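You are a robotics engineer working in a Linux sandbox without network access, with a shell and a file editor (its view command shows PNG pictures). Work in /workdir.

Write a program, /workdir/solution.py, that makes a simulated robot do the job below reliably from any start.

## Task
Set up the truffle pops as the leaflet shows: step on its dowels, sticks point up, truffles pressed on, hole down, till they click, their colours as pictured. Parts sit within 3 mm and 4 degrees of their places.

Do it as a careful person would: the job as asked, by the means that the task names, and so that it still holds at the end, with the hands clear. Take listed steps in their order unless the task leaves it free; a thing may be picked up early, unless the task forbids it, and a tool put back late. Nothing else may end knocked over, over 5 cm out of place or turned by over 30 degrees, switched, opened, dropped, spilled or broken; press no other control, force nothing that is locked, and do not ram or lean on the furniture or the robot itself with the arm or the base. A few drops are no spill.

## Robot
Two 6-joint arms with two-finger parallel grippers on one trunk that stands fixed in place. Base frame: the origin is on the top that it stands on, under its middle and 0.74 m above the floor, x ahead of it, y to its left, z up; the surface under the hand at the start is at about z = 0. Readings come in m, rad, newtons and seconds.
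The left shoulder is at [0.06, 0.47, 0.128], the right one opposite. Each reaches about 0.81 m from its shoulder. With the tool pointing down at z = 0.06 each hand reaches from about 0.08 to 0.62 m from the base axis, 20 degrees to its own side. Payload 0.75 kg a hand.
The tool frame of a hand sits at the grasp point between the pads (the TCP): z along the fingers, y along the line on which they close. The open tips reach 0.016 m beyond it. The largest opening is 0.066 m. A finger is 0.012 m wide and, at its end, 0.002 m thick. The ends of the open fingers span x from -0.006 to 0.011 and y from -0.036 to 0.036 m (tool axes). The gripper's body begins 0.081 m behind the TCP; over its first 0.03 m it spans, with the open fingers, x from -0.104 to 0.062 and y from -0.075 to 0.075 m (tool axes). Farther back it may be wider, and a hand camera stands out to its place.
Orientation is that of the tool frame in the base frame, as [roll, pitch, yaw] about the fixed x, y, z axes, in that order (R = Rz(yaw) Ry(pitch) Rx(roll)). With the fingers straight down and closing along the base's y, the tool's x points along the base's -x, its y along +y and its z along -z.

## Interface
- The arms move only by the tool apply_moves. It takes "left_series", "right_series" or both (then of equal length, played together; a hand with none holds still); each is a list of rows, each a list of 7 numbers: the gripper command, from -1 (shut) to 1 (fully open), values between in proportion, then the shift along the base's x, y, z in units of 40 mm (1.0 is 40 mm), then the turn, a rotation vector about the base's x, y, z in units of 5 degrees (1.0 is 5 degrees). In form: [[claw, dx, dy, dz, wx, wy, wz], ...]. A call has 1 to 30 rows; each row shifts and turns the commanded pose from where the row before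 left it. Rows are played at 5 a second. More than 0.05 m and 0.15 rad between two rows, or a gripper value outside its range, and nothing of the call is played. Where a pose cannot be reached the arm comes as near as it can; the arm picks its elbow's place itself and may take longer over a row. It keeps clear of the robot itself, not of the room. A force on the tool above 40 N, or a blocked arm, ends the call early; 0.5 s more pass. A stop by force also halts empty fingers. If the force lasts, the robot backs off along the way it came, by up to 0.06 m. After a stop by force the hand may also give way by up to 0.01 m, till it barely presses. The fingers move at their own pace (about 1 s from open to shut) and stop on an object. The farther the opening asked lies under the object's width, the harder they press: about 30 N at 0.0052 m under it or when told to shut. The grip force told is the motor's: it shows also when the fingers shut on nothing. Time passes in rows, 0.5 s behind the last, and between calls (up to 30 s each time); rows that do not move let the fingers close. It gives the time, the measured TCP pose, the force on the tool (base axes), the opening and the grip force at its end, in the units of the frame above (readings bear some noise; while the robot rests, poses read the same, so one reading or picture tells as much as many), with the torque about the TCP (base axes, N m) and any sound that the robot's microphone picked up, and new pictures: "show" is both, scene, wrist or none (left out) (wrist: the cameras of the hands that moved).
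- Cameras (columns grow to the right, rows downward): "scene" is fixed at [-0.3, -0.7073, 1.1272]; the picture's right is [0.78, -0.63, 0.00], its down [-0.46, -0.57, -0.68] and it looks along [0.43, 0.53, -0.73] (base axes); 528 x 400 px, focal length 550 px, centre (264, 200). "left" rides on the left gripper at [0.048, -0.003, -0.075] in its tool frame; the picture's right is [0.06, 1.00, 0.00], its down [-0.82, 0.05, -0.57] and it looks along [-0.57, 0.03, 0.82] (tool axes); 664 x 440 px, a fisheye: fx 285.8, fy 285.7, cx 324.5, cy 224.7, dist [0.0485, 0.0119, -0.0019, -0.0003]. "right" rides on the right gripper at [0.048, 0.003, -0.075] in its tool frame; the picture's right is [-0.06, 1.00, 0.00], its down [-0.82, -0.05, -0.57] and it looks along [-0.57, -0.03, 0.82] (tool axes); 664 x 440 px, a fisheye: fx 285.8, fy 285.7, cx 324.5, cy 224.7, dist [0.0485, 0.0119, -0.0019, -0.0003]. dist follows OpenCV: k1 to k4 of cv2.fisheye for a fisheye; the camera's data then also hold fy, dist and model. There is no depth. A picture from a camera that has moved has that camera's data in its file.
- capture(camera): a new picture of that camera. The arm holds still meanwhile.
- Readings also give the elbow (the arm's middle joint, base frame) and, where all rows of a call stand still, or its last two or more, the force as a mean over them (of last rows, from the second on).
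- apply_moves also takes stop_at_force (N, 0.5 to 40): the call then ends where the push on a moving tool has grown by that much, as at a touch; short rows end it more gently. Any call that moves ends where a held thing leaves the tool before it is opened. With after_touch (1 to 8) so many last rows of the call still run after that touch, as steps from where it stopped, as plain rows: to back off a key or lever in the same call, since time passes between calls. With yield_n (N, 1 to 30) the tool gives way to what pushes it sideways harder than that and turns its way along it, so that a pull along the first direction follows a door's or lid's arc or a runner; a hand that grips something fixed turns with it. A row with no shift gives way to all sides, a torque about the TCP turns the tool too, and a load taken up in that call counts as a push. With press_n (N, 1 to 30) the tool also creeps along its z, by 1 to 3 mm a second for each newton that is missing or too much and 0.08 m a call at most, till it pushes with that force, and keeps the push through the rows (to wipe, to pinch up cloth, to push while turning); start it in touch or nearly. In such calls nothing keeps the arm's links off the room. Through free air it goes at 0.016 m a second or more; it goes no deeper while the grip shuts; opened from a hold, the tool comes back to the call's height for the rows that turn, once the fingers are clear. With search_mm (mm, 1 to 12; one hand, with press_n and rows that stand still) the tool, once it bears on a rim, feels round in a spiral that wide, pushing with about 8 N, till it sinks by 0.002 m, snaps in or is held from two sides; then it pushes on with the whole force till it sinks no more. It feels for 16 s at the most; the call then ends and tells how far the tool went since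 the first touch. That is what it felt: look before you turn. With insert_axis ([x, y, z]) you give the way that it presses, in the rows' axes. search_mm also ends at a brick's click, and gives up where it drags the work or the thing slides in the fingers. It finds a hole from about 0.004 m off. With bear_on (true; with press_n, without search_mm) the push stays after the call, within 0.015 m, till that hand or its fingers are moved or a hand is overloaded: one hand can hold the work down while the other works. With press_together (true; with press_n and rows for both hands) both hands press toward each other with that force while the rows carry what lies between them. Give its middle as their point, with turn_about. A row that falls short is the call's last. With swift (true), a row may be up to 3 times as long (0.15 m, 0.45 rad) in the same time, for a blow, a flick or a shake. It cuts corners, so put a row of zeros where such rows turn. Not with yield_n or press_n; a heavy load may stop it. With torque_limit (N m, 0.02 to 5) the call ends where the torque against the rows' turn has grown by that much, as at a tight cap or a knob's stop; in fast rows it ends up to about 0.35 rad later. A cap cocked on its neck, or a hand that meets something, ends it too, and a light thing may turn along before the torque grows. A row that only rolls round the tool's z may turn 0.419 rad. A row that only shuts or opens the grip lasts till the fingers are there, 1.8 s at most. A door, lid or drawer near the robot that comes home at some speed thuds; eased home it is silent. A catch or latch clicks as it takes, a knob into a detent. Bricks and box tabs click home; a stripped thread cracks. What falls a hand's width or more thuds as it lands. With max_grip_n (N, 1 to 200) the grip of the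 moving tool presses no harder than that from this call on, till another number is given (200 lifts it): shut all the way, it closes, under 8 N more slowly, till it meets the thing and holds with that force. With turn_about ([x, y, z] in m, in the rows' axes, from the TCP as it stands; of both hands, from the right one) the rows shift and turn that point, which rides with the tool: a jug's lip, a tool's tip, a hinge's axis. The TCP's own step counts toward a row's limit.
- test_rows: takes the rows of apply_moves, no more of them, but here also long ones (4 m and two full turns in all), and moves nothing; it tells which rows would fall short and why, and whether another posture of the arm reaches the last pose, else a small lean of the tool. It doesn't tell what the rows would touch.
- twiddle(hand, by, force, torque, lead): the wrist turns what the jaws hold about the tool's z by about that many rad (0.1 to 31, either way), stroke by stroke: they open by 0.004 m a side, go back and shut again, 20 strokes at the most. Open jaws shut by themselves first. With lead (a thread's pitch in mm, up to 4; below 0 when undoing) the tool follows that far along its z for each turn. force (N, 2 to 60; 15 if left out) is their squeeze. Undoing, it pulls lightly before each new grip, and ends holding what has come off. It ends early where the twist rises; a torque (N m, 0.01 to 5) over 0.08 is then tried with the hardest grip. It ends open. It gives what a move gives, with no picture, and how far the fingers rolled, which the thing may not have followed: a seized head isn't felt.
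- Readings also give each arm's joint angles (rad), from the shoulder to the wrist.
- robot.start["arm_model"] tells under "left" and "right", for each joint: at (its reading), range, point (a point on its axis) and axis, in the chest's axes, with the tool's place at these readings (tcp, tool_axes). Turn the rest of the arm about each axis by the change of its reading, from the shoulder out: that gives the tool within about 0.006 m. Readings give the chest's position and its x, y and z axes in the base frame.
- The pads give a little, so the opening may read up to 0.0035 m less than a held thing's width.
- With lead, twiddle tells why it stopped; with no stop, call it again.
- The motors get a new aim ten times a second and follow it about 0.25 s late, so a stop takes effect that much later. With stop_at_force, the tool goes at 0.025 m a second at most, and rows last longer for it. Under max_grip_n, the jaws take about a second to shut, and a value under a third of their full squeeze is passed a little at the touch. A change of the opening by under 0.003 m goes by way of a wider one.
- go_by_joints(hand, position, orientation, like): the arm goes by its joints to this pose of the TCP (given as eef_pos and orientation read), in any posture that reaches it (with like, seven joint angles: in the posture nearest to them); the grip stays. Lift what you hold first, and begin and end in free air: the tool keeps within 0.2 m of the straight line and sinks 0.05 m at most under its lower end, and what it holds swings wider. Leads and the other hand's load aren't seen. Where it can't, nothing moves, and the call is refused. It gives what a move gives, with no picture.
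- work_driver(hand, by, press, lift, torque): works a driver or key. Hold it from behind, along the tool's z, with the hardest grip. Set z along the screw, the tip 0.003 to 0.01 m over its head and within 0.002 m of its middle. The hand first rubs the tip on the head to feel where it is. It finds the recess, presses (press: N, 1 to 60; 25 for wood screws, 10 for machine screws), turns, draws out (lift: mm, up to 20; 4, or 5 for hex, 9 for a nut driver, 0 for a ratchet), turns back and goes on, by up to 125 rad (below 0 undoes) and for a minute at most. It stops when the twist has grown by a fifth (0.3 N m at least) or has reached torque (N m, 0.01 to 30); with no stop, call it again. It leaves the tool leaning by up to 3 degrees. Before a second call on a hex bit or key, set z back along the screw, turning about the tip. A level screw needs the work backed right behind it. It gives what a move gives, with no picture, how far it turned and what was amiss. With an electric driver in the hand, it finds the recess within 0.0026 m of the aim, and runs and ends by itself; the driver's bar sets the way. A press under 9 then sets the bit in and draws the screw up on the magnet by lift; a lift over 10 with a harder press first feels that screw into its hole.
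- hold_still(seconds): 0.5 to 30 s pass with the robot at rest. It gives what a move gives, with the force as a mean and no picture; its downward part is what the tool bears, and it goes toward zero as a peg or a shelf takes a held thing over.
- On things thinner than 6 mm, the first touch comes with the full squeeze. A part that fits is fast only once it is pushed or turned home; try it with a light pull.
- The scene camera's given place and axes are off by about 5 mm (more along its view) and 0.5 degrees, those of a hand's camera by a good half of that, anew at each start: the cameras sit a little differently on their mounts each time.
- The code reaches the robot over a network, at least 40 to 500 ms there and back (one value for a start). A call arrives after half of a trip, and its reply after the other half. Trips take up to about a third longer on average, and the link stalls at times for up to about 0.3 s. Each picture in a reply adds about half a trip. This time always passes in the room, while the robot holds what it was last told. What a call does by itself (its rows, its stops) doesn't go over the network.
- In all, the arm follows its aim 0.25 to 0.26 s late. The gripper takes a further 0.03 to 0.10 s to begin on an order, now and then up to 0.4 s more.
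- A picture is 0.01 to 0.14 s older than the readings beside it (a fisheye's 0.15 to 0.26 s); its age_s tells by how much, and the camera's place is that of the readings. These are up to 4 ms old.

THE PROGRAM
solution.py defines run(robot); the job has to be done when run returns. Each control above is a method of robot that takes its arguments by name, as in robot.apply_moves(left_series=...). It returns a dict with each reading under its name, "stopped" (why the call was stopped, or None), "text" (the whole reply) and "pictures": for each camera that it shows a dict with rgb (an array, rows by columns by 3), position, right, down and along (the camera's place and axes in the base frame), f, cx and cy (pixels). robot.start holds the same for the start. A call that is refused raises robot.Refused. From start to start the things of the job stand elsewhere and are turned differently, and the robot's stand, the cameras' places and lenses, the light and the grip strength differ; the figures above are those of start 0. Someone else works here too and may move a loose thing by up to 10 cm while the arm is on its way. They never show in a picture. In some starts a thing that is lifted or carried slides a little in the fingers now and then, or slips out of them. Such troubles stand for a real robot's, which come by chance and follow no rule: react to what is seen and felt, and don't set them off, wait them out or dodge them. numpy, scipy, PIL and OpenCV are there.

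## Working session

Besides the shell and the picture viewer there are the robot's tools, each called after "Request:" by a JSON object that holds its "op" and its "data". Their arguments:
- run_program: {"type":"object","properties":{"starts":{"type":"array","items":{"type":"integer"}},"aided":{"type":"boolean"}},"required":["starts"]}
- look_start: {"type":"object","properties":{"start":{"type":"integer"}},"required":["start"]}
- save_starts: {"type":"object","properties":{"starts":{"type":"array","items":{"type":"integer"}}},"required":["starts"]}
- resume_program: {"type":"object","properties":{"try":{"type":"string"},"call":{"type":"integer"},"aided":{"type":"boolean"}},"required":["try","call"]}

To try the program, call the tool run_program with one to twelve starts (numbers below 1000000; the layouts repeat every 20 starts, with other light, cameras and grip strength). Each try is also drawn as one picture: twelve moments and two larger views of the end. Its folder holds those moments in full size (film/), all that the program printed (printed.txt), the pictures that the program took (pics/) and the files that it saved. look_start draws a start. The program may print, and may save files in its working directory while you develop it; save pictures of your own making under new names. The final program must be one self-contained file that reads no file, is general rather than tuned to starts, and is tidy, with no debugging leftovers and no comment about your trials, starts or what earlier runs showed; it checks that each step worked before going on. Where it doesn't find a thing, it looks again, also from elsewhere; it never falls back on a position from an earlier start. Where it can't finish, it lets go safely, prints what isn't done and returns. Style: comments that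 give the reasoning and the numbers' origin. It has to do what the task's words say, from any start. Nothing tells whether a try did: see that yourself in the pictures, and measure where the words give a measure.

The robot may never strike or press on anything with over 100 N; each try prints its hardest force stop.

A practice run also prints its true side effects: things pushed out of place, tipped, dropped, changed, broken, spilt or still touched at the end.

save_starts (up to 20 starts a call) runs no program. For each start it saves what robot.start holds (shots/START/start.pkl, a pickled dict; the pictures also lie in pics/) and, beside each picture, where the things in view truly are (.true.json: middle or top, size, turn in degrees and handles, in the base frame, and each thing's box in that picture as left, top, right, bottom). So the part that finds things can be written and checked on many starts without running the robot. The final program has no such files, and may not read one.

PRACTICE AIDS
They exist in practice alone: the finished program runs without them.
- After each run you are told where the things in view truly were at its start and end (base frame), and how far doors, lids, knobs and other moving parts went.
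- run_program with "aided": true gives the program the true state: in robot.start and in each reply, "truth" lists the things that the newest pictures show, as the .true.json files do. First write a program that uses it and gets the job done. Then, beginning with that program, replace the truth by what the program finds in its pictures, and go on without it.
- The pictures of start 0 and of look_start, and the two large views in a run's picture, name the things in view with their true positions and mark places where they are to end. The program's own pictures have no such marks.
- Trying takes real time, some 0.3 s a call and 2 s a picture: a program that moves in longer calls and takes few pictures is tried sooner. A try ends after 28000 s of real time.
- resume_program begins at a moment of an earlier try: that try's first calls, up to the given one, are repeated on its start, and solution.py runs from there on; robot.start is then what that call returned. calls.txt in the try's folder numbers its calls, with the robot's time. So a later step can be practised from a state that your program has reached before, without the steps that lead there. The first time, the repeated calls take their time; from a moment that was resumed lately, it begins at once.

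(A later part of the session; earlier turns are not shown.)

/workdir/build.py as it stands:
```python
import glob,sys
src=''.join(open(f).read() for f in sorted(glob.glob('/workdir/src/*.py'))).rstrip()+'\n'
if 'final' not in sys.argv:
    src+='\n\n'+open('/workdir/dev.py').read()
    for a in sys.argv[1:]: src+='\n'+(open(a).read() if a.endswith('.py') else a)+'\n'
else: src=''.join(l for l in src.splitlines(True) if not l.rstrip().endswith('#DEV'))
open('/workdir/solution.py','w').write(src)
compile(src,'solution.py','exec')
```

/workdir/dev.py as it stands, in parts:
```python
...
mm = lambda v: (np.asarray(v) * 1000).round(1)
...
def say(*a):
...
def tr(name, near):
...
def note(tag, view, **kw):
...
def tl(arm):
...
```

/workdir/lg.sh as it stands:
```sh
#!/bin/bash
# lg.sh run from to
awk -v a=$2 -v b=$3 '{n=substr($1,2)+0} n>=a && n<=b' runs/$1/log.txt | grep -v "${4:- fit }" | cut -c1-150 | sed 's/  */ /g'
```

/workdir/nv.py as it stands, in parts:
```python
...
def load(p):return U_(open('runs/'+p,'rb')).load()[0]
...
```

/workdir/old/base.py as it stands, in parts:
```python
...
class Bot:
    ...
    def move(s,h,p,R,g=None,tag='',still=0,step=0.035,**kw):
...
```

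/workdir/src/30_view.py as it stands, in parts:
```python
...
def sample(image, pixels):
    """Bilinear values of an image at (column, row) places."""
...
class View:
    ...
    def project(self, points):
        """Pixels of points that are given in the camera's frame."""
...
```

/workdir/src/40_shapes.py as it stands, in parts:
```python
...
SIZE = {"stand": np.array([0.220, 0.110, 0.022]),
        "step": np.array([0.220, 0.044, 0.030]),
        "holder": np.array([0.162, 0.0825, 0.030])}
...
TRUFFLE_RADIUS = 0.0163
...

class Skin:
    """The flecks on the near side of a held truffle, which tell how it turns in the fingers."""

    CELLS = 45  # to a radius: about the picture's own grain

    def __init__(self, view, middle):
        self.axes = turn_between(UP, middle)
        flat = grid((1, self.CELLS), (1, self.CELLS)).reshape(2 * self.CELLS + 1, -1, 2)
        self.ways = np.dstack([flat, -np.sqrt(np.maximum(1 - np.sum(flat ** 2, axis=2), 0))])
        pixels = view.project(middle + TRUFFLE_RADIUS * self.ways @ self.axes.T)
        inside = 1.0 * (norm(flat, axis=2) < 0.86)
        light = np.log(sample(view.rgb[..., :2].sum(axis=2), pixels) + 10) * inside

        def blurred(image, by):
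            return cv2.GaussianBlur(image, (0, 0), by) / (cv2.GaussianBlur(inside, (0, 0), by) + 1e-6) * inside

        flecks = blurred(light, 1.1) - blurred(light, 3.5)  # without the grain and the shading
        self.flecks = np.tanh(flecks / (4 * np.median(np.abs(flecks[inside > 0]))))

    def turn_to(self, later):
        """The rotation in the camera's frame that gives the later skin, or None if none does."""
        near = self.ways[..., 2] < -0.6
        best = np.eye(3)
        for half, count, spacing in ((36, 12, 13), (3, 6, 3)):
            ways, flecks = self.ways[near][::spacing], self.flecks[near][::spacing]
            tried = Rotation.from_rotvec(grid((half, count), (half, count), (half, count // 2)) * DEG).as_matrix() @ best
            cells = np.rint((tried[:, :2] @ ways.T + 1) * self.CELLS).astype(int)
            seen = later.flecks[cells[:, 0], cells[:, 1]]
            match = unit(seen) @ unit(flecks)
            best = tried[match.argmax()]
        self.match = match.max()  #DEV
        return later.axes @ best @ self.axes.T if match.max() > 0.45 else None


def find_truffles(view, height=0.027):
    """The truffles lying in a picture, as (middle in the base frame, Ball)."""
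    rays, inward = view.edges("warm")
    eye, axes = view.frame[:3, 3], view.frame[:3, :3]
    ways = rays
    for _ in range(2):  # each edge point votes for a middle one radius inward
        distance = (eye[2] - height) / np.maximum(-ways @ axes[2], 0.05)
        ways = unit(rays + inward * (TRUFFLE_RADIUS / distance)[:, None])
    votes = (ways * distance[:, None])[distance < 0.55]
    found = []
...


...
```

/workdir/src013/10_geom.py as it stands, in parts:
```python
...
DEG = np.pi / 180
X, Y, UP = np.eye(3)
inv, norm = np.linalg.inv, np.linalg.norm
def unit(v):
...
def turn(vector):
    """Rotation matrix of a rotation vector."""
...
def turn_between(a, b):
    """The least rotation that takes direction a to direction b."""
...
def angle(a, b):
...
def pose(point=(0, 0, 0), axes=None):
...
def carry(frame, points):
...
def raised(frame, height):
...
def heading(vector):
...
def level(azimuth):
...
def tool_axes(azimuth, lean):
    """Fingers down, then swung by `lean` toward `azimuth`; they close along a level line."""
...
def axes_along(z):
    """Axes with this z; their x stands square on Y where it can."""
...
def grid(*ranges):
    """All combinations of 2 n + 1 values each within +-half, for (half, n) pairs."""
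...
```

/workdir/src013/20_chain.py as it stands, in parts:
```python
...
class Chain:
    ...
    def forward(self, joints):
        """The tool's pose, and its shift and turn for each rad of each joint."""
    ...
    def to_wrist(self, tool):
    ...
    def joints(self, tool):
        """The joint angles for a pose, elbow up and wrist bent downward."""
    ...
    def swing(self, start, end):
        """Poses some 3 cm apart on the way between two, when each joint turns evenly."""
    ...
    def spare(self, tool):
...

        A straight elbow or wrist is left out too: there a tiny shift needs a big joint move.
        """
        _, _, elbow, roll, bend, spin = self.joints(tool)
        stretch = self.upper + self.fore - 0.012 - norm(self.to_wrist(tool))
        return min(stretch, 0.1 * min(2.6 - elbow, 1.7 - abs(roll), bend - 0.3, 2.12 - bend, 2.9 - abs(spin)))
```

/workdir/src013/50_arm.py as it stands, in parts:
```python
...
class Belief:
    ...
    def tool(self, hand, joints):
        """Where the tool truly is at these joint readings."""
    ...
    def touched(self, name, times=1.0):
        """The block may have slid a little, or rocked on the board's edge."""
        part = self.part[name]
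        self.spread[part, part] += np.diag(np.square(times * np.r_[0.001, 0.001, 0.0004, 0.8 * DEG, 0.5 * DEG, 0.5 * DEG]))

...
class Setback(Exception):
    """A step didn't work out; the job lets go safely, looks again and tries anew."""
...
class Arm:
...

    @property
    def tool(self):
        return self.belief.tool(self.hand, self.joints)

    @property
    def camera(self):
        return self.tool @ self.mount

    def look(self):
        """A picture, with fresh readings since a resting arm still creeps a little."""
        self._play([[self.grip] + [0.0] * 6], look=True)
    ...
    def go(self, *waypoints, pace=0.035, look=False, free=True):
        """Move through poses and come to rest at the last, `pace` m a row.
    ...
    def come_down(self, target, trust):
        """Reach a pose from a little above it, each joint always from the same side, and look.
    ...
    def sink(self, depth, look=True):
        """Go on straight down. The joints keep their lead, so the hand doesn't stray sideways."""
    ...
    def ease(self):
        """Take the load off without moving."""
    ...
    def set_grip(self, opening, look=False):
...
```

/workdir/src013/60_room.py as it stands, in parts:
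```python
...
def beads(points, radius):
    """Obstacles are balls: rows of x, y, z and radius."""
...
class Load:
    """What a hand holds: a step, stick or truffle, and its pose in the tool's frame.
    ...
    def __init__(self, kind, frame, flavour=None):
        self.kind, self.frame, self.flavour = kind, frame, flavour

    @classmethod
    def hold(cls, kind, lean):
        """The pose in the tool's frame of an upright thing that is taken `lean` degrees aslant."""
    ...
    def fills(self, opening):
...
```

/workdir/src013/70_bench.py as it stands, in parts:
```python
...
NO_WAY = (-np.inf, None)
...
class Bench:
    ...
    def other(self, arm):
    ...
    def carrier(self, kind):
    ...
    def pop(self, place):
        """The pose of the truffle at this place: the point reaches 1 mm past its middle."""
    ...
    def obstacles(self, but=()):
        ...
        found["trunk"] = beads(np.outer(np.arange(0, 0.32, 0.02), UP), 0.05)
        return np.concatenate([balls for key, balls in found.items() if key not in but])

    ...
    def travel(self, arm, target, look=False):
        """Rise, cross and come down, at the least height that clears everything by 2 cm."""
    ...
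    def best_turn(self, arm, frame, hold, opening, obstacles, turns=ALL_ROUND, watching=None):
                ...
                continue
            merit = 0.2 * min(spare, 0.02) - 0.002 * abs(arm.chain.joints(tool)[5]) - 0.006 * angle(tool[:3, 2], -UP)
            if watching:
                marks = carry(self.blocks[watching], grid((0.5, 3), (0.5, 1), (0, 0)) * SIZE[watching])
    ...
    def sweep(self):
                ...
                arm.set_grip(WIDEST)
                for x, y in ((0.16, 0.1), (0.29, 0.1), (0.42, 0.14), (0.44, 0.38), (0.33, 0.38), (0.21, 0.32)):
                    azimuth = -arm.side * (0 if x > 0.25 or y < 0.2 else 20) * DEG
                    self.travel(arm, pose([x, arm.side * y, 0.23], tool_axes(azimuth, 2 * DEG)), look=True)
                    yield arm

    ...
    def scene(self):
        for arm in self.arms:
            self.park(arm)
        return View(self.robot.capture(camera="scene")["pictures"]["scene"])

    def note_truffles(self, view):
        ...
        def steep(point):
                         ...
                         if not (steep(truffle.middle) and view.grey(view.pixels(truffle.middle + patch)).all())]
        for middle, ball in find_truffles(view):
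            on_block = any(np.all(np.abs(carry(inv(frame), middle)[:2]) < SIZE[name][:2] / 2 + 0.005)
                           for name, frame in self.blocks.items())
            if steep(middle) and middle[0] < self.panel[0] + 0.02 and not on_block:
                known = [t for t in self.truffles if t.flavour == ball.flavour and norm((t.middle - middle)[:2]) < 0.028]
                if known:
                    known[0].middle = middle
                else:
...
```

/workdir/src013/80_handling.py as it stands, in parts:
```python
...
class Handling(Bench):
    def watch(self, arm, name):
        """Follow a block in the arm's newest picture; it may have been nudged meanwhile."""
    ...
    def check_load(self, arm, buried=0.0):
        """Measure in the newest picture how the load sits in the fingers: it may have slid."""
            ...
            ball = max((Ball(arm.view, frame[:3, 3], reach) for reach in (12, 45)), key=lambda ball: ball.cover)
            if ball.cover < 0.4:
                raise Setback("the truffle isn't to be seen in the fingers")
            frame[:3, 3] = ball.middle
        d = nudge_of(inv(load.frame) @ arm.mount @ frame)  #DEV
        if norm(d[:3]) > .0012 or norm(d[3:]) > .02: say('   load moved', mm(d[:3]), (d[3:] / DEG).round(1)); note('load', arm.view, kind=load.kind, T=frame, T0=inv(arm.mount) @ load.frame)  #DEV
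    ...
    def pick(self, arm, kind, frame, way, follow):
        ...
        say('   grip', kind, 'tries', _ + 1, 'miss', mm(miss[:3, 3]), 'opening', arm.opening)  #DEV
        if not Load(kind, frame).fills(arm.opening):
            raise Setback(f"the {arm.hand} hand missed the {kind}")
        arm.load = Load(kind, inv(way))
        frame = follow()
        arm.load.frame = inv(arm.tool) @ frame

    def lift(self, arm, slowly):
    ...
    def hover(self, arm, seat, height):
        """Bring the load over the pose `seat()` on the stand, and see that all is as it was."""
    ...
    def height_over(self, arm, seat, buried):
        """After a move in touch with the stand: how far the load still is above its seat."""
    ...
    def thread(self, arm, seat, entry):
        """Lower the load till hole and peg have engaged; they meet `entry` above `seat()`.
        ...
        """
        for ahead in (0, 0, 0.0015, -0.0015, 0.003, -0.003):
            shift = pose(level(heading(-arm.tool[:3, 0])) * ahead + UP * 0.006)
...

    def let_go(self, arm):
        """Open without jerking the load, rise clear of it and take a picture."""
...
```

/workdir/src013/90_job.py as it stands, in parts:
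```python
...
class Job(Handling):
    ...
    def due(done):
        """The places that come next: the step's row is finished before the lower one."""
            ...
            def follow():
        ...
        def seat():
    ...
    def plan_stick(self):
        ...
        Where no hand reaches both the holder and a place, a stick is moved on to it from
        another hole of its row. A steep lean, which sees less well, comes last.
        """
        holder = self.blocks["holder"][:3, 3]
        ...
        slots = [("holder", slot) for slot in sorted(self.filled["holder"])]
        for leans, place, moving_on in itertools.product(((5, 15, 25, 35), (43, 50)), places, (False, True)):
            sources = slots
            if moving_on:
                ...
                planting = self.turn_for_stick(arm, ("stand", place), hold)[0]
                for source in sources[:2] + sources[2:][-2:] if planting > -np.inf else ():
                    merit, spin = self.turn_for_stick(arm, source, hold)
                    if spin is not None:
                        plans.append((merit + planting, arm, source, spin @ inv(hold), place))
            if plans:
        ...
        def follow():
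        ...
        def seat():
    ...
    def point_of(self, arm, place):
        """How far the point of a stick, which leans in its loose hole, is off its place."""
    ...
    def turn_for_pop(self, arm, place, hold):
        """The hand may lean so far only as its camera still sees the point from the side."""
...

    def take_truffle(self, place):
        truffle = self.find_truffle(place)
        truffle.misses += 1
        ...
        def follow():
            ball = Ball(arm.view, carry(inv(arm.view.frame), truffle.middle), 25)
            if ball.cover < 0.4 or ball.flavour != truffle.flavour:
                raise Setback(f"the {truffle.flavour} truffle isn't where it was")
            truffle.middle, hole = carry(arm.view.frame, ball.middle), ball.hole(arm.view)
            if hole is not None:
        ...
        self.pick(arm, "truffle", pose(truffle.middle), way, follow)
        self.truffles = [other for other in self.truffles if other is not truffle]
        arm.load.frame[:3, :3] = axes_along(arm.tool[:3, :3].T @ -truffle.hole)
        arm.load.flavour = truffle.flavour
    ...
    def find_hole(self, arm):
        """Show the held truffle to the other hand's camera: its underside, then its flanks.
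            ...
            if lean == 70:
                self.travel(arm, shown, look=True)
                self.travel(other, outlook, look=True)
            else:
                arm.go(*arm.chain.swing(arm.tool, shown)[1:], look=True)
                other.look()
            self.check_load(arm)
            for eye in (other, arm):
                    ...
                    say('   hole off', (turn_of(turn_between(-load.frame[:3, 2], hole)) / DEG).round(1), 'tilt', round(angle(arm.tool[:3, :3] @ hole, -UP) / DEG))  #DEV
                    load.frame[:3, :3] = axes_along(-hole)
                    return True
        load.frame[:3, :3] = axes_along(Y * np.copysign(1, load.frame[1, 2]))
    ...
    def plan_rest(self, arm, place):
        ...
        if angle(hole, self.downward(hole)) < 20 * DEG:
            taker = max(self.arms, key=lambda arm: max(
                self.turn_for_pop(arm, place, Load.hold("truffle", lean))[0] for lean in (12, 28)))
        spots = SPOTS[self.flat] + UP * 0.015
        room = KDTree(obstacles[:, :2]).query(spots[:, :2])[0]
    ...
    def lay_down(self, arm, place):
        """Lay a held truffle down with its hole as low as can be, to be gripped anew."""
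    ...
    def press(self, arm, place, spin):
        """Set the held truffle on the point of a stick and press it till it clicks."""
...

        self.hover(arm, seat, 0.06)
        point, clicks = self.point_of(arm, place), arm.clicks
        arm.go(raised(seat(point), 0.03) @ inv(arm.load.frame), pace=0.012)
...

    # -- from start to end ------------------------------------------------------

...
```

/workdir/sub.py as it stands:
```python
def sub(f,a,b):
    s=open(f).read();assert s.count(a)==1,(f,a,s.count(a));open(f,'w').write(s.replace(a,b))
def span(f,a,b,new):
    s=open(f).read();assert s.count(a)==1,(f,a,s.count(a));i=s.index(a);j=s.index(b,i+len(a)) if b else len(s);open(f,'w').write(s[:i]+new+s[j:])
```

```bash
cd /workdir && cat > e.py <<'E'
from sub import *
f='src/20_chain.py'
span(f,'        A straight elbow or wrist is left out too',None,'''        A straight elbow or wrist is left out too: there a tiny shift needs a big joint move.
        So is an elbow that swings out sideways past its shoulder, where a wall may stand.
        """
        waist, lift, elbow, roll, bend, spin = self.joints(tool)
        stretch = self.upper + self.fore - 0.012 - norm(self.to_wrist(tool))
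        outward = self.upper * np.cos(lift) * np.sin(waist) * np.sign(self.shoulder[1])
        return min(stretch, 0.035 - outward,
                   0.1 * min(2.6 - elbow, 1.7 - abs(roll), bend - 0.3, 2.12 - bend, 2.9 - abs(spin)))
''')
f='src/40_shapes.py'
span(f,'class Skin:','def find_truffles','''class Skin:
    """The flecks on the near side of a held truffle, which tell how it turns in the fingers."""

    CELLS = 45  # to a radius: about the picture's own grain

    def __init__(self, view, frame):
        self.frame, self.axes = frame.copy(), turn_between(UP, frame[:3, 3])
        flat = grid((1, self.CELLS), (1, self.CELLS)).reshape(2 * self.CELLS + 1, -1, 2)
        self.ways = np.dstack([flat, -np.sqrt(np.maximum(1 - np.sum(flat ** 2, axis=2), 0))])
        pixels = view.project(frame[:3, 3] + TRUFFLE_RADIUS * self.ways @ self.axes.T)
        inside = 1.0 * (norm(flat / [0.75, 0.86], axis=2) < 1)  # clear of the fingers
        flecks = np.log(sample(view.rgb.sum(axis=2), pixels) + 15) * inside

        def blurred(image, by):
            return cv2.GaussianBlur(image, (0, 0), by) / (cv2.GaussianBlur(inside, (0, 0), by) + 1e-6) * inside

        flecks = blurred(flecks, 1.3)  # without the grain
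        for _ in range(2):  # and without the shading
            flecks -= blurred(flecks, 3.6)
        self.flecks = np.tanh(flecks / (4 * np.median(np.abs(flecks[inside > 0]))))

    def axes_in(self, later):
        """The truffle's axes when it shows the later skin, or None if no turn gives that."""
        near = (self.ways[..., 2] < -0.6) & (self.flecks != 0)
        best = np.eye(3)
        for half, count, spacing in ((36, 12, 7), (3, 6, 2)):
            ways, flecks = self.ways[near][::spacing], self.flecks[near][::spacing]
            tried = Rotation.from_rotvec(grid((half, count), (half, count), (half / 2, count // 2)) * DEG).as_matrix() @ best
            cells = np.rint((tried[:, :2] @ ways.T + 1) * self.CELLS).astype(int)
            match = unit(later.flecks[cells[:, 0], cells[:, 1]]) @ unit(flecks)
            best = tried[match.argmax()]
        self.match = match.max()  #DEV
        if match.max() < 0.3:  # unrelated skins come up to this by chance
            return None
        return later.axes @ best @ self.axes.T @ self.frame[:3, :3]


''')
f='src/50_arm.py'
sub(f,'''    def look(self):
''','''    @property
    def give(self):
        """How far below a touch the command must lie for each newton; a joint has 160 N m / rad."""
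        return np.sum(self.chain.forward(self.joints)[1][2] ** 2) / 160

    def look(self):
''')
f='src/60_room.py'
sub(f,'''        self.kind, self.frame, self.flavour = kind, frame, flavour
''','''        self.kind, self.frame, self.flavour = kind, frame, flavour
        self.skin = None  # a truffle's, for as long as it is sure where the hole faces
''')
f='src/70_bench.py'
sub(f,'''        return np.concatenate([balls for key''','''        for arm in self.arms:
            found[arm] = beads(arm.chain.shoulder + np.outer([-0.1, -0.06, -0.02, 0.02], UP), 0.07)
        return np.concatenate([balls for key''')
sub(f,'''            merit = 0.2 * min(spare, 0.02) - 0.002 * abs(arm.chain.joints(tool)[5]) - 0.006 * angle(tool[:3, 2], -UP)
''','''            elbow, spin = arm.chain.joints(tool)[[2, 5]]
            merit = 0.2 * min(spare, 0.02) - 0.002 * abs(spin) - 0.006 * angle(tool[:3, 2], -UP)
            merit -= 0.05 * max(0, 0.95 - elbow)  # straighter than this, its height scatters by 3 mm
''')
sub(f,'''(0.33, 0.38), (0.21, 0.32)):
                    azimuth = -arm.side * (0 if x > 0.25 or y < 0.2 else 20) * DEG
                    self.travel(arm, pose([x, arm.side * y, 0.23], tool_axes(azimuth, 2 * DEG)), look=True)
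''','''(0.33, 0.38), (0.29, 0.36)):
                    lean = -12 if x < 0.3 < y else 2  # back toward its own foot, which it can't hover over
                    self.travel(arm, pose([x, arm.side * y, 0.23], tool_axes(0, lean * DEG)), look=True)
''')
span(f,'''        for middle, ball in find_truffles(view):''','''                known = [''','''        for middle, ball in find_truffles(view):
            by_size = carry(view.frame, ball.middle)
            on_block = any(np.all(np.abs(carry(inv(frame), by_size)[:2]) < SIZE[name][:2] / 2 + 0.005)
                           for name, frame in self.blocks.items())
            if steep(middle) and middle[0] < self.panel[0] + 0.02 and (not on_block or ball.cover > 0.7):
                middle = by_size if on_block else middle
''')
f='src/80_handling.py'
sub(f,'''            if ball.cover < 0.4:
                raise Setback("the truffle isn't to be seen in the fingers")
            frame[:3, 3] = ball.middle
''','''            if ball.cover < 0.3:
                raise Setback("the truffle isn't to be seen in the fingers")
            slid = angle(ball.middle, frame[:3, 3]) > DEG
            frame[:3, 3] = ball.middle
            axes = load.skin and load.skin.axes_in(Skin(arm.view, frame))
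            if load.skin and load.skin.match < .4: say('      skin', round(load.skin.match, 2), slid)  #DEV
            if axes is not None:
                frame[:3, :3] = axes
            elif slid:
                load.skin = None
''')
sub(f,'''        if not Load(kind, frame).fills(arm.opening):
            raise Setback(f"the {arm.hand} hand missed the {kind}")
        arm.load = Load(kind, inv(way))
        frame = follow()
        arm.load.frame = inv(arm.tool) @ frame
''','''        if not Load(kind, frame).fills(arm.opening):
            raise Setback(f"the {arm.hand} hand missed the {kind}")
        frame = follow()
        arm.load = Load(kind, inv(arm.tool) @ frame)
''')
span(f,'''        for ahead in (0, 0, 0.0015''','    def let_go','''        facing = arm.load.frame[:3, 2]
        for ahead in (0, 0, 0.0015, -0.0015, 0.003, -0.003):
            shift = pose(level(heading(-arm.tool[:3, 0])) * ahead + UP * 0.006)
            for trust, tolerance in zip((0.85, 0.6, 0.5, 0.5, 0.5, 0.5), np.geomspace(0.0005, 0.0015, 6)):
                if angle(facing, arm.load.frame[:3, 2]) > 8 * DEG:  # the hand's room was checked for less
                    raise Setback(f"the {arm.load.kind} has turned in the fingers")
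                arm.come_down(shift @ seat() @ pose(UP * entry) @ inv(arm.load.frame), trust)
                self.watch(arm, "stand")
                self.check_load(arm)
                miss = (arm.tool @ arm.load.frame)[:3, 3] - carry(shift @ seat(), UP * entry)
                say('     settle', mm(miss))  #DEV
                if norm(miss[:2]) < tolerance:
                    break
            note('thread', arm.view, kind=arm.load.kind, T=arm.tool @ arm.load.frame, seat=seat())  #DEV
            arm.sink(0.014 + max(miss[2], -0.01))
            height = self.height_over(arm, seat, entry)
            if entry - 0.004 < height < entry - 0.0015:  # it is in the chamfer
                arm.sink(2 * arm.give)
                height = self.height_over(arm, seat, entry)
            if height < entry - 0.004:
                return height
            say('   MISSED', arm.load.kind, ahead)  #DEV
            arm.go(raised(arm.tool, 0.01), pace=0.004, look=True, free=False)
            self.belief.touched("stand")
            self.check_load(arm)
        raise Setback(f"the {arm.load.kind} doesn't engage")

    def push_home(self, arm, seat, entry):
        """Thread the load and lower it to its seat, with 4 N at most: a stick slides at 5."""
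        arm.sink(max(self.thread(arm, seat, entry), 0) + 1.4 * arm.give)
        for newtons, tolerance in ((2, 0.002), (4, 0.003)):
            if self.height_over(arm, seat, entry) < tolerance:
                return
            arm.go(raised(seat(), -newtons * arm.give) @ inv(arm.load.frame), pace=0.003, look=True, free=False)
        if self.height_over(arm, seat, entry) > 0.003:
            raise Setback(f"the {arm.load.kind} doesn't go right down")

''')
sub('src/50_arm.py','np.r_[0.001, 0.001, 0.0004, 0.8 * DEG, 0.5 * DEG, 0.5 * DEG]','np.r_[0.001, 0.001, 0.0002, 0.6 * DEG, 0.3 * DEG, 0.5 * DEG]')
f='src/90_job.py'
sub(f,'''        another hole of its row. A steep lean, which sees less well, comes last.
''','''        another hole of its row. A straight arm or a steep lean, which aim less well, come last.
''')
sub(f,'''        for leans, place, moving_on in itertools.product(((5, 15, 25, 35), (43, 50)), places, (False, True)):
''','''        rounds = ((-8, 5, 15, 25, 35), 0.003), ((-8, 5, 15, 25, 35, 43, 50), -np.inf)
        for (leans, least), place, moving_on in itertools.product(rounds, places, (False, True)):
''')
sub(f,"if planting > -np.inf else ()","if planting > least else ()")
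sub(f,'''                raise Setback(f"the {truffle.flavour} truffle isn't where it was")
''','''                self.forget(truffle)
                raise Setback(f"the {truffle.flavour} truffle isn't where it was")
''')
sub(f,"if ball.cover < 0.4 or ball.flavour","if ball.cover < 0.3 or ball.flavour")
sub(f,"        self.truffles = [other for other in self.truffles if other is not truffle]\n","        self.forget(truffle)\n")
sub(f,'''    def take_truffle(self, place):
''','''    def forget(self, truffle):
        self.truffles = [other for other in self.truffles if other is not truffle]

    def take_truffle(self, place):
''')
sub(f,'''                self.travel(arm, shown, look=True)
                self.travel(other, outlook, look=True)
            else:
                arm.go(*arm.chain.swing(arm.tool, shown)[1:], look=True)
                other.look()
''','''                self.travel(arm, shown)
                self.travel(other, outlook, look=True)
            else:
                arm.go(*arm.chain.swing(arm.tool, shown)[1:])
                other.look()
            arm.look()
''')
sub(f,'''                    load.frame[:3, :3] = axes_along(-hole)
''','''                    hole = spoil(hole)  #DEV
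                    load.frame[:3, :3] = axes_along(-hole)
                    load.skin = Skin(arm.view, inv(arm.mount) @ load.frame)
''')
span(f,'''        self.hover(arm, seat, 0.06)
        point, clicks''','    # -- from start to end','''        load, facing = arm.load, arm.load.frame[:3, 2]
        self.hover(arm, seat, 0.06)
        point, clicks = self.point_of(arm, place), arm.clicks
        if load.skin is None or angle(facing, load.frame[:3, 2]) > 4 * DEG:
            return  # it has turned on the way, so the hand needs a new plan
        arm.go(raised(seat(point), 0.03) @ inv(load.frame), pace=0.012)
        height = self.thread(arm, lambda: seat(point), TRUFFLE_RADIUS)
        # It clicks under a light push once it is square on the stick. If it isn't, the fingers
        # let it find its own way there and then take hold again.
        for newtons in (2, 4, 4, 7):
            if angle((arm.tool @ load.frame)[:3, 2], UP) > 10 * DEG or newtons > 2:
                self.loosen(arm)
                height = self.height_over(arm, seat, 0)
            arm.sink(max(height, 0) + newtons * arm.give)
            height = self.height_over(arm, seat, 0)
            if arm.clicks > clicks:
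                break
        else:
            self.loosen(arm)
            raise Setback("the truffle doesn't click")
        self.topped.add(place)
        self.let_go(arm)
        self.belief.touched("stand")
        self.watch(arm, "stand")
        say('   POP', place, tr('truffle', self.pop(place)[:3, 3]))  #DEV

    @staticmethod
    def loosen(arm):
        """Open the fingers for a moment round a truffle that is on its stick."""
        arm.ease()
        arm.set_grip(arm.opening + 0.008)
        arm.look(); say('   LOOSE', tl(arm))  #DEV
        arm.set_grip(0, look=True)
        arm.load.frame[:3, :3], arm.load.skin = axes_along(arm.tool[2, :3]), None

    def top_stick(self):
        place = max(self.due(self.topped), key=lambda place: self.pop(place)[1, 3])
        arm = self.carrier("truffle")
        if arm is None:
            self.take_truffle(place)
            return
        spin = self.turn_for_pop(arm, place, arm.load.frame)[1] if arm.load.skin or self.find_hole(arm) else None
        if spin is None or arm.load.flavour != self.flavours[place]:
            self.lay_down(arm, place)
        else:
            self.press(arm, place, spin)

''')
E
python3 e.py; cat >> dev.py <<'E'
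SPOIL = []
def spoil(hole):
    if not SPOIL: return hole
    v = SPOIL.pop(0); say('SPOIL', v); return turn(np.array(v) * DEG) @ hole
E
sed -i 's/(-8, 5, 15, 25, 35), 0.003/(5, 15, 25, 35), 0.003/' src/90_job.py
nproc; for a in "0 1 2 3 4" "5 6 7 8 9" "10 11 12 13 14" "15 16 17 18 19"; do python3 plan.py $a > "/tmp/p_${a%% *}.txt" & done; wait; cat /tmp/p_0.txt /tmp/p_5.txt /tmp/p_10.txt /tmp/p_15.txt; grep -m1 -B3 TRUFFLE runs/013_start1/log.txt; ls runs/013_start1/ck | sort -n | tr '\n' ' '
```

```text
2
0 9s step l0(17) lh0>3/5(29) lh1>2/5(29) lh6>1/5(29) lh7>0/5(30) lh5>7/5(30) lh4>6/5(31) lh2>5/5(29) lh3>4/5(30) 
      l>0/5(30,15) r>1/28(26,13) r>2/20(27,14) r>3/5(30,15) r>4/5(-5,-inf) l>4/5(31,15) r>5/5(-4,-inf) l>5/20(22,8) r>6/5(-5,-inf) l>6/20(21,8) r>7/5(-5,-inf) l>7/12(19,4)
1 7s step l10(18) lh7>3/25(22) lh6>2/5(30) lh5>1/5(30) lh4>0/5(30) lh3>7/25(24) lh2>6/5(29) lh1>5/5(30) lh0>4/5(29) 
      r>0/20(21,10) r>1/12(29,14) r>2/5(30,15) r>3/5(30,15) r>4/12(23,13) r>5/20(20,11) r>6/20(25,11) r>7/20(25,11)
2 7s step l0(24) lh0>0/5(29) lh1>1/5(29) lh6>2/5(29) lh5>3/5(30) lh4>4/5(30) lh7>5/5(30) lh2>6/5(29) lh3>7/5(30) 
      l>3/5(30,15) r>2/28(25,13) r>1/12(29,15) r>0/5(30,15) r>7/5(-5,-inf) l>7/5(28,12) r>6/-10(-6,-inf) l>6/20(20,6) r>5/28(13,2) r>4/20(22,8)
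3 9s step l0(21) lh0>3/5(29) lh1>2/5(29) lh6>1/5(29) lh7>0/5(31) lh3>7/25(25) lh2>6/5(31) lh5>5/5(30) lh4>4/5(31) 
      l>0/20(28,14) r>1/28(23,13) r>2/20(27,14) r>3/5(28,15) r>4/5(-5,-inf) l>4/5(31,15) r>5/5(-5,-inf) l>5/12(20,6) r>6/12(-6,-inf) l>6/12(20,5) r>7/12(-6,-inf) l>7/12(19,4)
4 7s step l20(18) lh7>3/25(21) lh6>2/15(27) lh5>1/5(30) lh4>0/5(31) lh3>7/15(26) lh2>6/5(30) lh1>5/5(30) lh0>4/5(29) 
      l>0/5(28,15) r>1/20(27,14) r>2/5(31,15) r>3/20(23,14) r>4/20(22,8) r>5/12(22,7) r>6/20(24,10) r>7/20(24,10)
5 10s step l30(14) lh7>0/25(23) lh6>1/15(28) lh5>2/5(30) lh4>3/5(31) lh3>4/15(28) lh2>5/5(30) lh1>6/5(30) lh0>7/5(29) 
      r>3/5(29,15) r>2/5(29,14) r>1/5(29,13) r>0/5(28,13) r>7/5(22,7) r>6/5(-5,-inf) l>6/28(19,7) r>5/5(-5,-inf) l>5/28(13,1) r>4/5(-5,-inf) l>4/28(6,-6)
6 7s step r10(20) lh7>0/25(23) lh6>1/15(29) lh5>2/5(30) lh4>3/5(30) lh3>4/25(24) lh2>5/15(28) lh1>6/5(30) lh0>7/5(30) 
      r>3/20(26,13) r>2/5(31,15) r>1/5(28,15) r>0/12(24,15) r>7/28(20,10) r>6/20(21,9) r>5/20(22,9) r>4/20(22,8)
7 6s step r10(20) rh0>0/35(-5) lh7>2/35(21) rs2>1/5(31) lh6>2/35(22) lh5>3/25(26) rh4>4/35(13) lh3>6/35(21) rs6>5/5(30) lh2>6/35(21) lh1>7/25(26) 
      r>3/12(29,14) r>2/5(28,15) r>1/5(30,15) r>0/12(23,8) r>7/5(27,12) r>6/20(21,8) r>5/20(22,8) r>4/20(20,6)
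8 8s step l20(19) lh0>0/5(29) lh1>1/5(30) lh6>2/5(29) lh5>3/5(26) lh4>4/5(30) lh7>5/5(30) lh3>6/5(29) lh2>7/5(28) 
      l>3/5(26,11) l>2/12(29,15) l>1/20(28,14) r>0/12(29,15) r>7/5(-5,-inf) l>7/5(28,12) r>6/5(-5,-inf) l>6/20(20,6) r>5/5(-5,-inf) l>5/20(20,6) r>4/28(5,-7)
9 10s step l0(10) lh0>0/5(29) lh1>1/5(29) lh6>2/5(29) lh7>3/5(31) lh5>4/5(30) lh4>5/5(30) lh2>6/5(29) lh3>7/5(30) 
      l>0/5(28,15) r>1/20(26,13) r>2/12(27,13) r>3/12(28,13) r>4/5(-5,-inf) l>4/12(29,14) r>5/5(-5,-inf) l>5/12(22,8) r>6/5(-5,-inf) l>6/12(22,7) r>7/5(-5,-inf) l>7/12(21,7)
10 6s step l20(14) lh7>3/15(28) lh6>2/5(28) lh5>1/5(30) lh4>0/5(31) lh3>7/35(15) lh2>6/25(22) lh1>5/15(25) lh0>4/15(25) 
      l>0/5(31,15) r>1/5(29,14) r>2/5(29,14) r>3/12(25,11) r>4/5(30,15) r>5/12(20,6) r>6/20(22,8) r>7/20(22,8)
11 7s step l10(19) lh7>3/15(25) lh6>2/5(30) lh5>1/5(30) lh4>0/5(30) lh0>7/5(29) lh1>6/5(28) lh2>5/5(28) lh3>4/5(29) 
      l>0/12(26,15) l>1/28(24,11) r>2/28(26,13) r>3/12(30,15) r>4/5(-5,-inf) l>4/28(6,12) r>5/28(16,5) r>6/20(24,10) r>7/20(24,10)
12 7s step r10(21) lh7>0/15(27) lh6>1/5(30) lh5>2/5(30) lh4>3/5(30) lh3>4/25(23) lh2>5/15(27) lh1>6/5(30) lh0>7/5(31) 
      r>3/28(20,10) r>2/12(27,15) r>1/5(31,15) r>0/5(31,15) r>7/28(19,10) r>6/12(21,7) r>5/20(23,9) r>4/20(23,9)
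13 10s step r40(11) lh7>0/15(26) lh6>1/5(30) lh5>2/5(30) lh4>3/5(30) lh0>4/5(29) lh1>5/5(28) lh3>6/5(28) lh2>7/5(28) 
      r>3/20(27,14) r>2/12(28,14) r>1/5(30,14) r>0/5(29,14) r>7/5(-5,-inf) l>7/20(25,12) r>6/5(-5,-inf) l>6/20(20,7) r>5/5(-5,-inf) l>5/20(20,7) r>4/5(-5,-inf) l>4/28(8,-4)
14 6s step r10(11) lh7>3/35(15) lh6>2/25(26) lh5>1/15(29) lh4>0/5(31) lh3>7/35(21) lh2>6/15(28) lh1>5/5(30) lh0>4/5(29) 
      r>0/28(22,9) r>1/12(29,15) r>2/5(31,15) r>3/5(30,15) r>4/20(24,11) r>5/12(22,8) r>6/20(24,10) r>7/20(24,10)
15 6s step l10(13) lh0>0/5(30) lh1>1/5(29) lh6>2/5(29) lh7>3/5(30) lh5>4/5(30) lh4>5/5(31) lh2>6/5(29) lh3>7/5(31) 
      l>3/12(22,15) r>2/20(26,13) r>1/12(29,14) r>0/5(28,13) r>7/20(26,12) r>6/20(21,11) r>5/20(25,11) r>4/20(24,11)
16 6s step l0(16) lh0>3/5(29) lh1>2/5(29) lh6>1/5(29) lh7>0/5(30) lh5>7/5(29) lh4>6/5(30) lh2>5/5(28) lh3>4/5(30) 
      l>0/12(29,15) l>1/20(26,13) r>2/5(-5,-inf) l>2/5(31,15) r>3/28(2,-8) r>4/28(2,-10) r>5/28(16,7) r>6/28(21,10) r>7/20(24,10)
17 6s step l0(22) lh0>3/5(29) lh1>2/5(29) lh6>1/5(29) lh7>0/5(30) lh5>7/5(30) lh4>6/5(30) lh3>5/5(29) lh2>4/5(28) 
      l>0/28(22,10) l>1/12(28,14) r>2/28(22,10) r>3/20(27,13) r>4/5(-5,-inf) l>4/12(26,12) r>5/28(18,8) r>6/20(24,11) r>7/20(25,11)
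18 6s step r30(6) lh7>3/35(20) lh6>2/15(28) lh5>1/5(30) lh4>0/5(30) lh3>7/35(20) lh2>6/15(28) lh1>5/5(30) lh0>4/5(30) 
      r>0/12(25,11) r>1/5(30,15) r>2/5(28,15) r>3/5(30,14) r>4/5(29,14) r>5/20(25,11) r>6/20(25,11) r>7/20(24,11)
19 6s step r20(18) lh7>3/35(19) lh6>2/25(26) lh5>1/15(28) lh4>0/5(31) lh3>7/25(26) lh2>6/15(28) lh1>5/5(30) lh0>4/5(30) 
      r>0/12(29,14) r>1/5(31,15) r>2/5(30,15) r>3/5(29,15) r>4/20(21,10) r>5/20(21,9) r>6/20(22,8) r>7/20(22,8)
[192 466]    merit 23.5
[195 477]      ball [ 161.4 -207.3   30.2] 0.182 1.0 dark 0.79 tilt 0 TRUE d[ 0.6  0.3 -1.2] z0.029 yaw-166.0 tilt0
[195 477]    merit 23.1
[195 477] TRUFFLE right almond -> 0 lean 20
0.pkl 28.pkl 48.pkl 67.pkl 86.pkl 101.pkl 118.pkl 134.pkl 153.pkl 168.pkl 192.pkl 201.pkl 213.pkl 220.pkl 232.pkl 239.pkl 251.pkl 258.pkl 271.pkl 281.pkl 297.pkl 306.pkl 319.pkl 326.pkl 338.pkl 346.pkl 357.pkl 364.pkl 382.pkl 392.pkl 414.pkl 423.pkl 437.pkl 444.pkl 456.pkl 
```

```bash
cd /workdir && cat > e.py <<'E'
from sub import *
f='src/90_job.py'
sub(f,'''                    if spin is not None:
                        plans.append((merit + planting''','''                    if merit > least - 0.008:  # taking needs less precision
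                        plans.append((merit + planting''')
sub(f,'''            taker = max(self.arms, key=lambda arm: max(
                self.turn_for_pop(arm, place, Load.hold("truffle", lean))[0] for lean in (12, 28)))
''','''            taker = max(self.arms, key=lambda arm: self.handiness(arm, place))
''')
sub(f,'''    @staticmethod
    def downward(''','''    def handiness(self, arm, place):
        """The merit that this arm has at a place with a well-gripped truffle."""
        return max(self.turn_for_pop(arm, place, Load.hold("truffle", lean))[0] for lean in (12, 28))

    @staticmethod
    def downward(''')
sub(f,'''        spin = self.turn_for_pop(arm, place, arm.load.frame)[1] if arm.load.skin or self.find_hole(arm) else None
        if spin is None or arm.load.flavour''','''        merit, spin = self.turn_for_pop(arm, place, arm.load.frame) if arm.load.skin or self.find_hole(arm) else NO_WAY
        awkward = merit < 0 and merit <= self.handiness(self.other(arm), place) - 0.008
        if awkward or arm.load.flavour''')
E
python3 e.py; python3 build.py "RESUME='013_start1/ck/192.pkl'" "SPOIL=[(0,12,0),(0,-12,0),(12,0,0),(0,17,0),(0,-17,0),(-17,0,0)]" "STOP=lambda job: len(job.topped)>=6 or DR.n>420"
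```

```text
(no output)
```

Request:
{"op": "resume_program", "data": {"try": "013_start1", "call": 192, "aided": true}}

```text
start 1: the program ran to its end; ended at 1059 s after 235 calls; force stops 0; side effects: none; picture: runs/014_start1/film.png
truly, at the start (base frame, m): pop stand middle [0.199, -0.004, 0.034], turned -64.0 degrees; upper step middle [0.434, 0.062, 0.029], turned -99.0 degrees; pop stick middle [0.303, 0.301, 0.07], turned -91.0 degrees; pop stick middle [0.302, 0.259, 0.07], turned -91.0 degrees; pop stick middle [0.301, 0.217, 0.07], turned -91.0 degrees; pop stick middle [0.301, 0.175, 0.07], turned -91.0 degrees; pop stick middle [0.353, 0.301, 0.07], turned -91.0 degrees; pop stick middle [0.352, 0.259, 0.07], turned -91.0 degrees; pop stick middle [0.351, 0.217, 0.07], turned -91.0 degrees; pop stick middle [0.351, 0.175, 0.07], turned -91.0 degrees; raspberry truffle middle [0.229, -0.343, 0.029], turned -91.0 degrees; cocoa truffle middle [0.225, -0.232, 0.029], turned -146.0 degrees; almond truffle middle [0.244, -0.483, 0.016], turned -33.0 degrees; raspberry truffle middle [0.42, -0.323, 0.029], turned 4.0 degrees; almond truffle middle [0.162, -0.207, 0.029], turned -166.0 degrees; raspberry truffle middle [0.317, -0.289, 0.033], turned -78.0 degrees
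truly, at the end (base frame, m): pop stand middle [0.199, -0.004, 0.034], turned -64.0 degrees; upper step middle [0.225, 0.009, 0.055], turned -65.0 degrees; pop stick middle [0.26, -0.063, 0.102], turned -110.0 degrees; pop stick middle [0.237, -0.018, 0.102], turned -99.0 degrees; pop stick middle [0.214, 0.031, 0.102], turned -105.0 degrees; pop stick middle [0.191, 0.08, 0.102], turned -111.0 degrees; pop stick middle [0.208, -0.089, 0.072], turned -109.0 degrees; pop stick middle [0.184, -0.041, 0.072], turned -109.0 degrees; pop stick middle [0.161, 0.008, 0.072], turned -109.0 degrees; pop stick middle [0.14, 0.057, 0.072], turned -129.0 degrees; raspberry truffle middle [0.229, -0.343, 0.029], turned -91.0 degrees; cocoa truffle middle [0.225, -0.232, 0.029], turned -146.0 degrees; almond truffle middle [0.261, -0.061, 0.151], turned 159.0 degrees; raspberry truffle middle [0.142, 0.057, 0.121], turned -1.0 degrees; almond truffle middle [0.192, 0.078, 0.151], turned -79.0 degrees; raspberry truffle middle [0.213, 0.029, 0.151], turned -43.0 degrees
```

```bash
cd /workdir; ./lg.sh 014_start1 0 999 | grep -v "settle\|merit\| ball \|hole left\|hole right\|grip " | cut -c1-135
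```

```text
[195 477] TRUFFLE right almond -> 0 lean 20
[205 503] hole off [ 0.6 -0.6 -0.2] tilt 50
[205 503] SPOIL (0, 12, 0)
[207 512] point 0 [-1. -1.6 -0. ] 0.51 0.4 TRUE d[ 1.5 0. -0.4] z0.102 yaw-110.0 tilt0
[211 521] over [ 3.2 -0.5 17.6] [-0. -1.1 -0.3] [3.2 8. 9. ] TRUE d[ 1.6 0.7 -2. ] z0.167 yaw-80.0 tilt12
[211 521] MISSED truffle 0
[216 533] over [ 0.2 0.3 10.4] [-0. 0.1 -0.1] [1.1 4.5 2.2] TRUE d[ 1.5 0.7 -2.8] z0.159 yaw-80.0 tilt11
[217 535] load moved [-0.1 -0. 0.2] [-0.1 2.4 0.8]
[217 535] over [2.3 1.5 0.3] [-0.5 1.9 0.7] [1.5 5. 6.6] TRUE d[ 1.7 0.4 -1.9] z0.15 yaw-79.0 tilt9
[220 539] LOOSE TRUE d[ 0.7 0. -1.4] z0.151 yaw-80.0 tilt7
[221 540] >> heard: snap
[221 540] over [3.9 1.7 1.7] [-0.8 -0.4 0.2] [ 3.6 10. 1.1] TRUE d[ 1.6 0.2 -2.2] z0.151 yaw-80.0 tilt6
[222 542] over [6.3 2. 0.8] [-1.3 -1.8 -0. ] [1.7 7.2 7.6] TRUE d[ 1.9 -0.2 -1.3] z0.151 yaw-80.0 tilt5
[225 547] POP 0 TRUE d[ 3.2 -5.5 -0.5] z0.151 yaw-79.0 tilt3
[226 552] TRUFFLE right raspberry -> 1 lean 12
[235 576] hole off [-0.4 -0.3 0.1] tilt 58
[235 576] SPOIL (0, -12, 0)
[235 576] LAY [330. 20. 29.] tilt 0
[243 594] laid [331.8 21.8 32.9] [1.1 2.9 9.4] TRUE d[ 2.2 -2.8 -2.9] z0.03 yaw-86.0 tilt11
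[246 599] lies TRUE d[ 0.2 -4.8 -3.9] z0.029 yaw-86.0 tilt0
[249 611] TRUFFLE left raspberry -> 1 lean 12
[259 637] hole off [ 0. -2.5 0. ] tilt 59
[259 637] SPOIL (12, 0, 0)
[261 647] point 1 [ 0.3 0.3 -0. ] 0.46 0.38 TRUE d[ 1.3 -1.1 -0.8] z0.102 yaw-109.0 tilt0
[265 656] over [0.2 0.3 9. ] [-0. -0.1 -0.2] [ 0.1 -1.7 3.2] TRUE d[ 0.8 -1.3 -1.8] z0.159 yaw-45.0 tilt12
[266 658] over [ 0.7 0.5 -0.7] [ 0.3 -0.7 0. ] [ 0.7 -2.9 7.7] TRUE d[ 0.4 -1.6 -1.2] z0.15 yaw-45.0 tilt12
[269 662] LOOSE TRUE d[-1.7 -3.2 -0.2] z0.151 yaw-45.0 tilt4
[270 663] >> heard: snap
[270 663] load moved [ 1.1 -0.3 1.9] [-0. 0. 0.]
[270 663] over [2.2 0. 1. ] [0.7 0.4 0.6] [ 0.4 -0.2 0. ] TRUE d[ 0.1 -1.2 -1.1] z0.152 yaw-45.0 tilt1
[271 665] over [ 5.1 0.6 -0. ] [ 0.9 -0.7 0.5] [ 0.5 -4.8 6.1] TRUE d[ 1.1 -2.2 -1.1] z0.151 yaw-44.0 tilt3
[274 670] POP 1 TRUE d[ 0.3 -1.9 -1. ] z0.151 yaw-44.0 tilt1
[277 680] TRUFFLE right cocoa -> 2 lean 5
[289 707] hole off [-0.3 1.2 0. ] tilt 64
[289 707] SPOIL (0, 17, 0)
[291 716] load moved [ 0.5 -0.3 -0.3] [-2.1 -1. 1.4]
[291 716] point 2 [-0.3 -0.6 -0. ] 0.59 0.32 TRUE d[ 1.3 -1.3 -1.1] z0.102 yaw-95.0 tilt0
[293 721] load moved [-0.4 0.4 0.1] [ 1.3 1.1 -0.1]
[294 723] over [ 1.2 -0.3 9.7] [2.2 1.2 0. ] [0.4 0. 2.1] TRUE d[ 1.1 -1.9 -2.8] z0.159 yaw-2.0 tilt16
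[295 725] load moved [ 0.1 -0.1 0. ] [ 0.2 5.4 -1.7]
[295 725] over [ 1.4 -0.4 -0.5] [ 1.9 6.3 -1.9] [0.6 0.8 6.9] TRUE d[ 2.1 -1.2 -1.7] z0.15 yaw-2.0 tilt11
[298 729] LOOSE TRUE d[ 2.5 0.1 -0.9] z0.151 yaw-2.0 tilt7
[299 730] >> heard: snap
[299 730] load moved [2.1 0.1 0.3] [ 0. -0. -0.]
[299 730] over [ 4.5 -1. -0. ] [ 0.1 -0.3 -2.1] [0.9 0.6 0.3] TRUE d[ 1.5 -2.1 -1.3] z0.151 yaw-2.0 tilt5
[300 732] over [ 7.3 -2.1 -0.6] [-0.3 -1.5 -2.4] [2.5 5.8 6.9] TRUE d[ 2.1 -1.7 -0.7] z0.151 yaw-2.0 tilt4
[303 737] POP 2 TRUE d[ 0.2 -5.4 -1.2] z0.151 yaw-2.0 tilt3
[304 743] TRUFFLE right almond -> 3 lean -36
[313 769] hole off [-2.4 -1. -4.2] tilt 50
[313 769] SPOIL (0, -17, 0)
[313 769] LAY [330. 40. 29.] tilt 68
[315 778] load moved [-0.4 -0.2 -0.2] [-0.4 -0.1 -1.9]
[321 786] laid [330.3 41.8 33.2] [-0.7 -1.9 7. ] TRUE d[ 1.7 -1.8 -2.2] z0.031 yaw28.0 tilt83
[324 790] lies TRUE d[ 4.7 0.2 -4.2] z0.029 yaw29.0 tilt83
[327 802] TRUFFLE left almond -> 3 lean 20
[340 834] hole off [ -6.4 -16.7 5.8] tilt 90
[340 834] SPOIL (-17, 0, 0)
[340 834] LAY [330. 60. 29.] tilt 41
[349 854] laid [331.8 58.6 30.8] [-2.1 1.6 9.9] TRUE d[ 1.2 -3.6 0.2] z0.031 yaw154.0 tilt30
[352 858] lies TRUE d[ -1.8 -11.6 -0.8] z0.03 yaw155.0 tilt61
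[353 864] TRUFFLE left almond -> 3 lean 5
[369 905] hole off [ 1.2 22.4 -6.3] tilt 90
[369 905] LAY [330. 60. 29.] tilt 21
[372 921] load moved [-0.5 -0.1 0.1] [-0.4 -1.1 0. ]
[378 929] laid [330.6 58.3 30.9] [ 2.2 -0.2 4.9] TRUE d[ 1.4 -3.3 0.1] z0.031 yaw148.0 tilt21
[381 934] lies TRUE d[ 3.4 1.7 -1.9] z0.029 yaw148.0 tilt0
[384 947] TRUFFLE right almond -> 3 lean 20
[394 971] load moved [-0.7 0.1 1. ] [-0. -0. -0.]
[394 971] hole off [-5.9 21. 2.2] tilt 50
[396 980] load moved [ 0.3 -0.3 -0.1] [-1.9 -0.5 -0.7]
[396 980] point 3 [-0. 0. 0.] 0.6 0.35 TRUE d[ 1.2 -1.8 -1.3] z0.102 yaw-110.0 tilt0
[398 985] load moved [ 0.2 0.2 -0.3] [ 1.4 -0.1 0.9]
[400 989] over [-0.1 -0.7 8.6] [ 0.2 0.2 -0.2] [0.8 0.7 2.9] TRUE d[ 1.6 -2.1 -1.5] z0.159 yaw159.0 tilt1
[401 992] >> heard: snap
[401 992] load moved [ 0.1 -0. 0.1] [ 0.2 1.9 -1.4]
[401 992] over [ 2.1 -1.2 0.3] [ 0.1 1.2 -1.8] [1.5 1.3 7.5] TRUE d[ 1. -1.7 -1.3] z0.151 yaw159.0 tilt2
[404 997] POP 3 TRUE d[ 2. 1.4 -0.9] z0.151 yaw159.0 tilt2
[405 1002] TRUFFLE right raspberry -> 4 lean 12
[414 1024] hole off [ 1.6 1.4 -0.3] tilt 57
[416 1035] load moved [ 0.3 -0.3 -1. ] [-0.2 0.3 -1.5]
[416 1035] point 4 [-1. 0.6 -0. ] 0.55 0.4 TRUE d[ 2.1 -1.3 -1.8] z0.072 yaw-124.0 tilt0
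[423 1052] over [0.6 0.1 9. ] [ 0.1 -0.1 -0. ] [1.8 0.7 2.5] TRUE d[ 1.7 -1.7 -2. ] z0.13 yaw0.0 tilt3
[424 1054] >> heard: snap
[424 1054] load moved [-0.3 -0. 0.5] [-1. 2. -0.2]
[424 1054] over [ 2.7 2. -0.5] [-0.2 1.3 -0.3] [1.6 7.5 9.7] TRUE d[ 2. -2. -1.5] z0.121 yaw-1.0 tilt2
[427 1059] POP 4 TRUE d[ 5.5 -0.9 -1.9] z0.121 yaw-1.0 tilt2
[427 1059] END False {'holder': set(), 'stand': {0, 1, 2, 3, 4, 5, 6, 7}} {0, 1, 2, 3, 4} cpu 34.836800953
```

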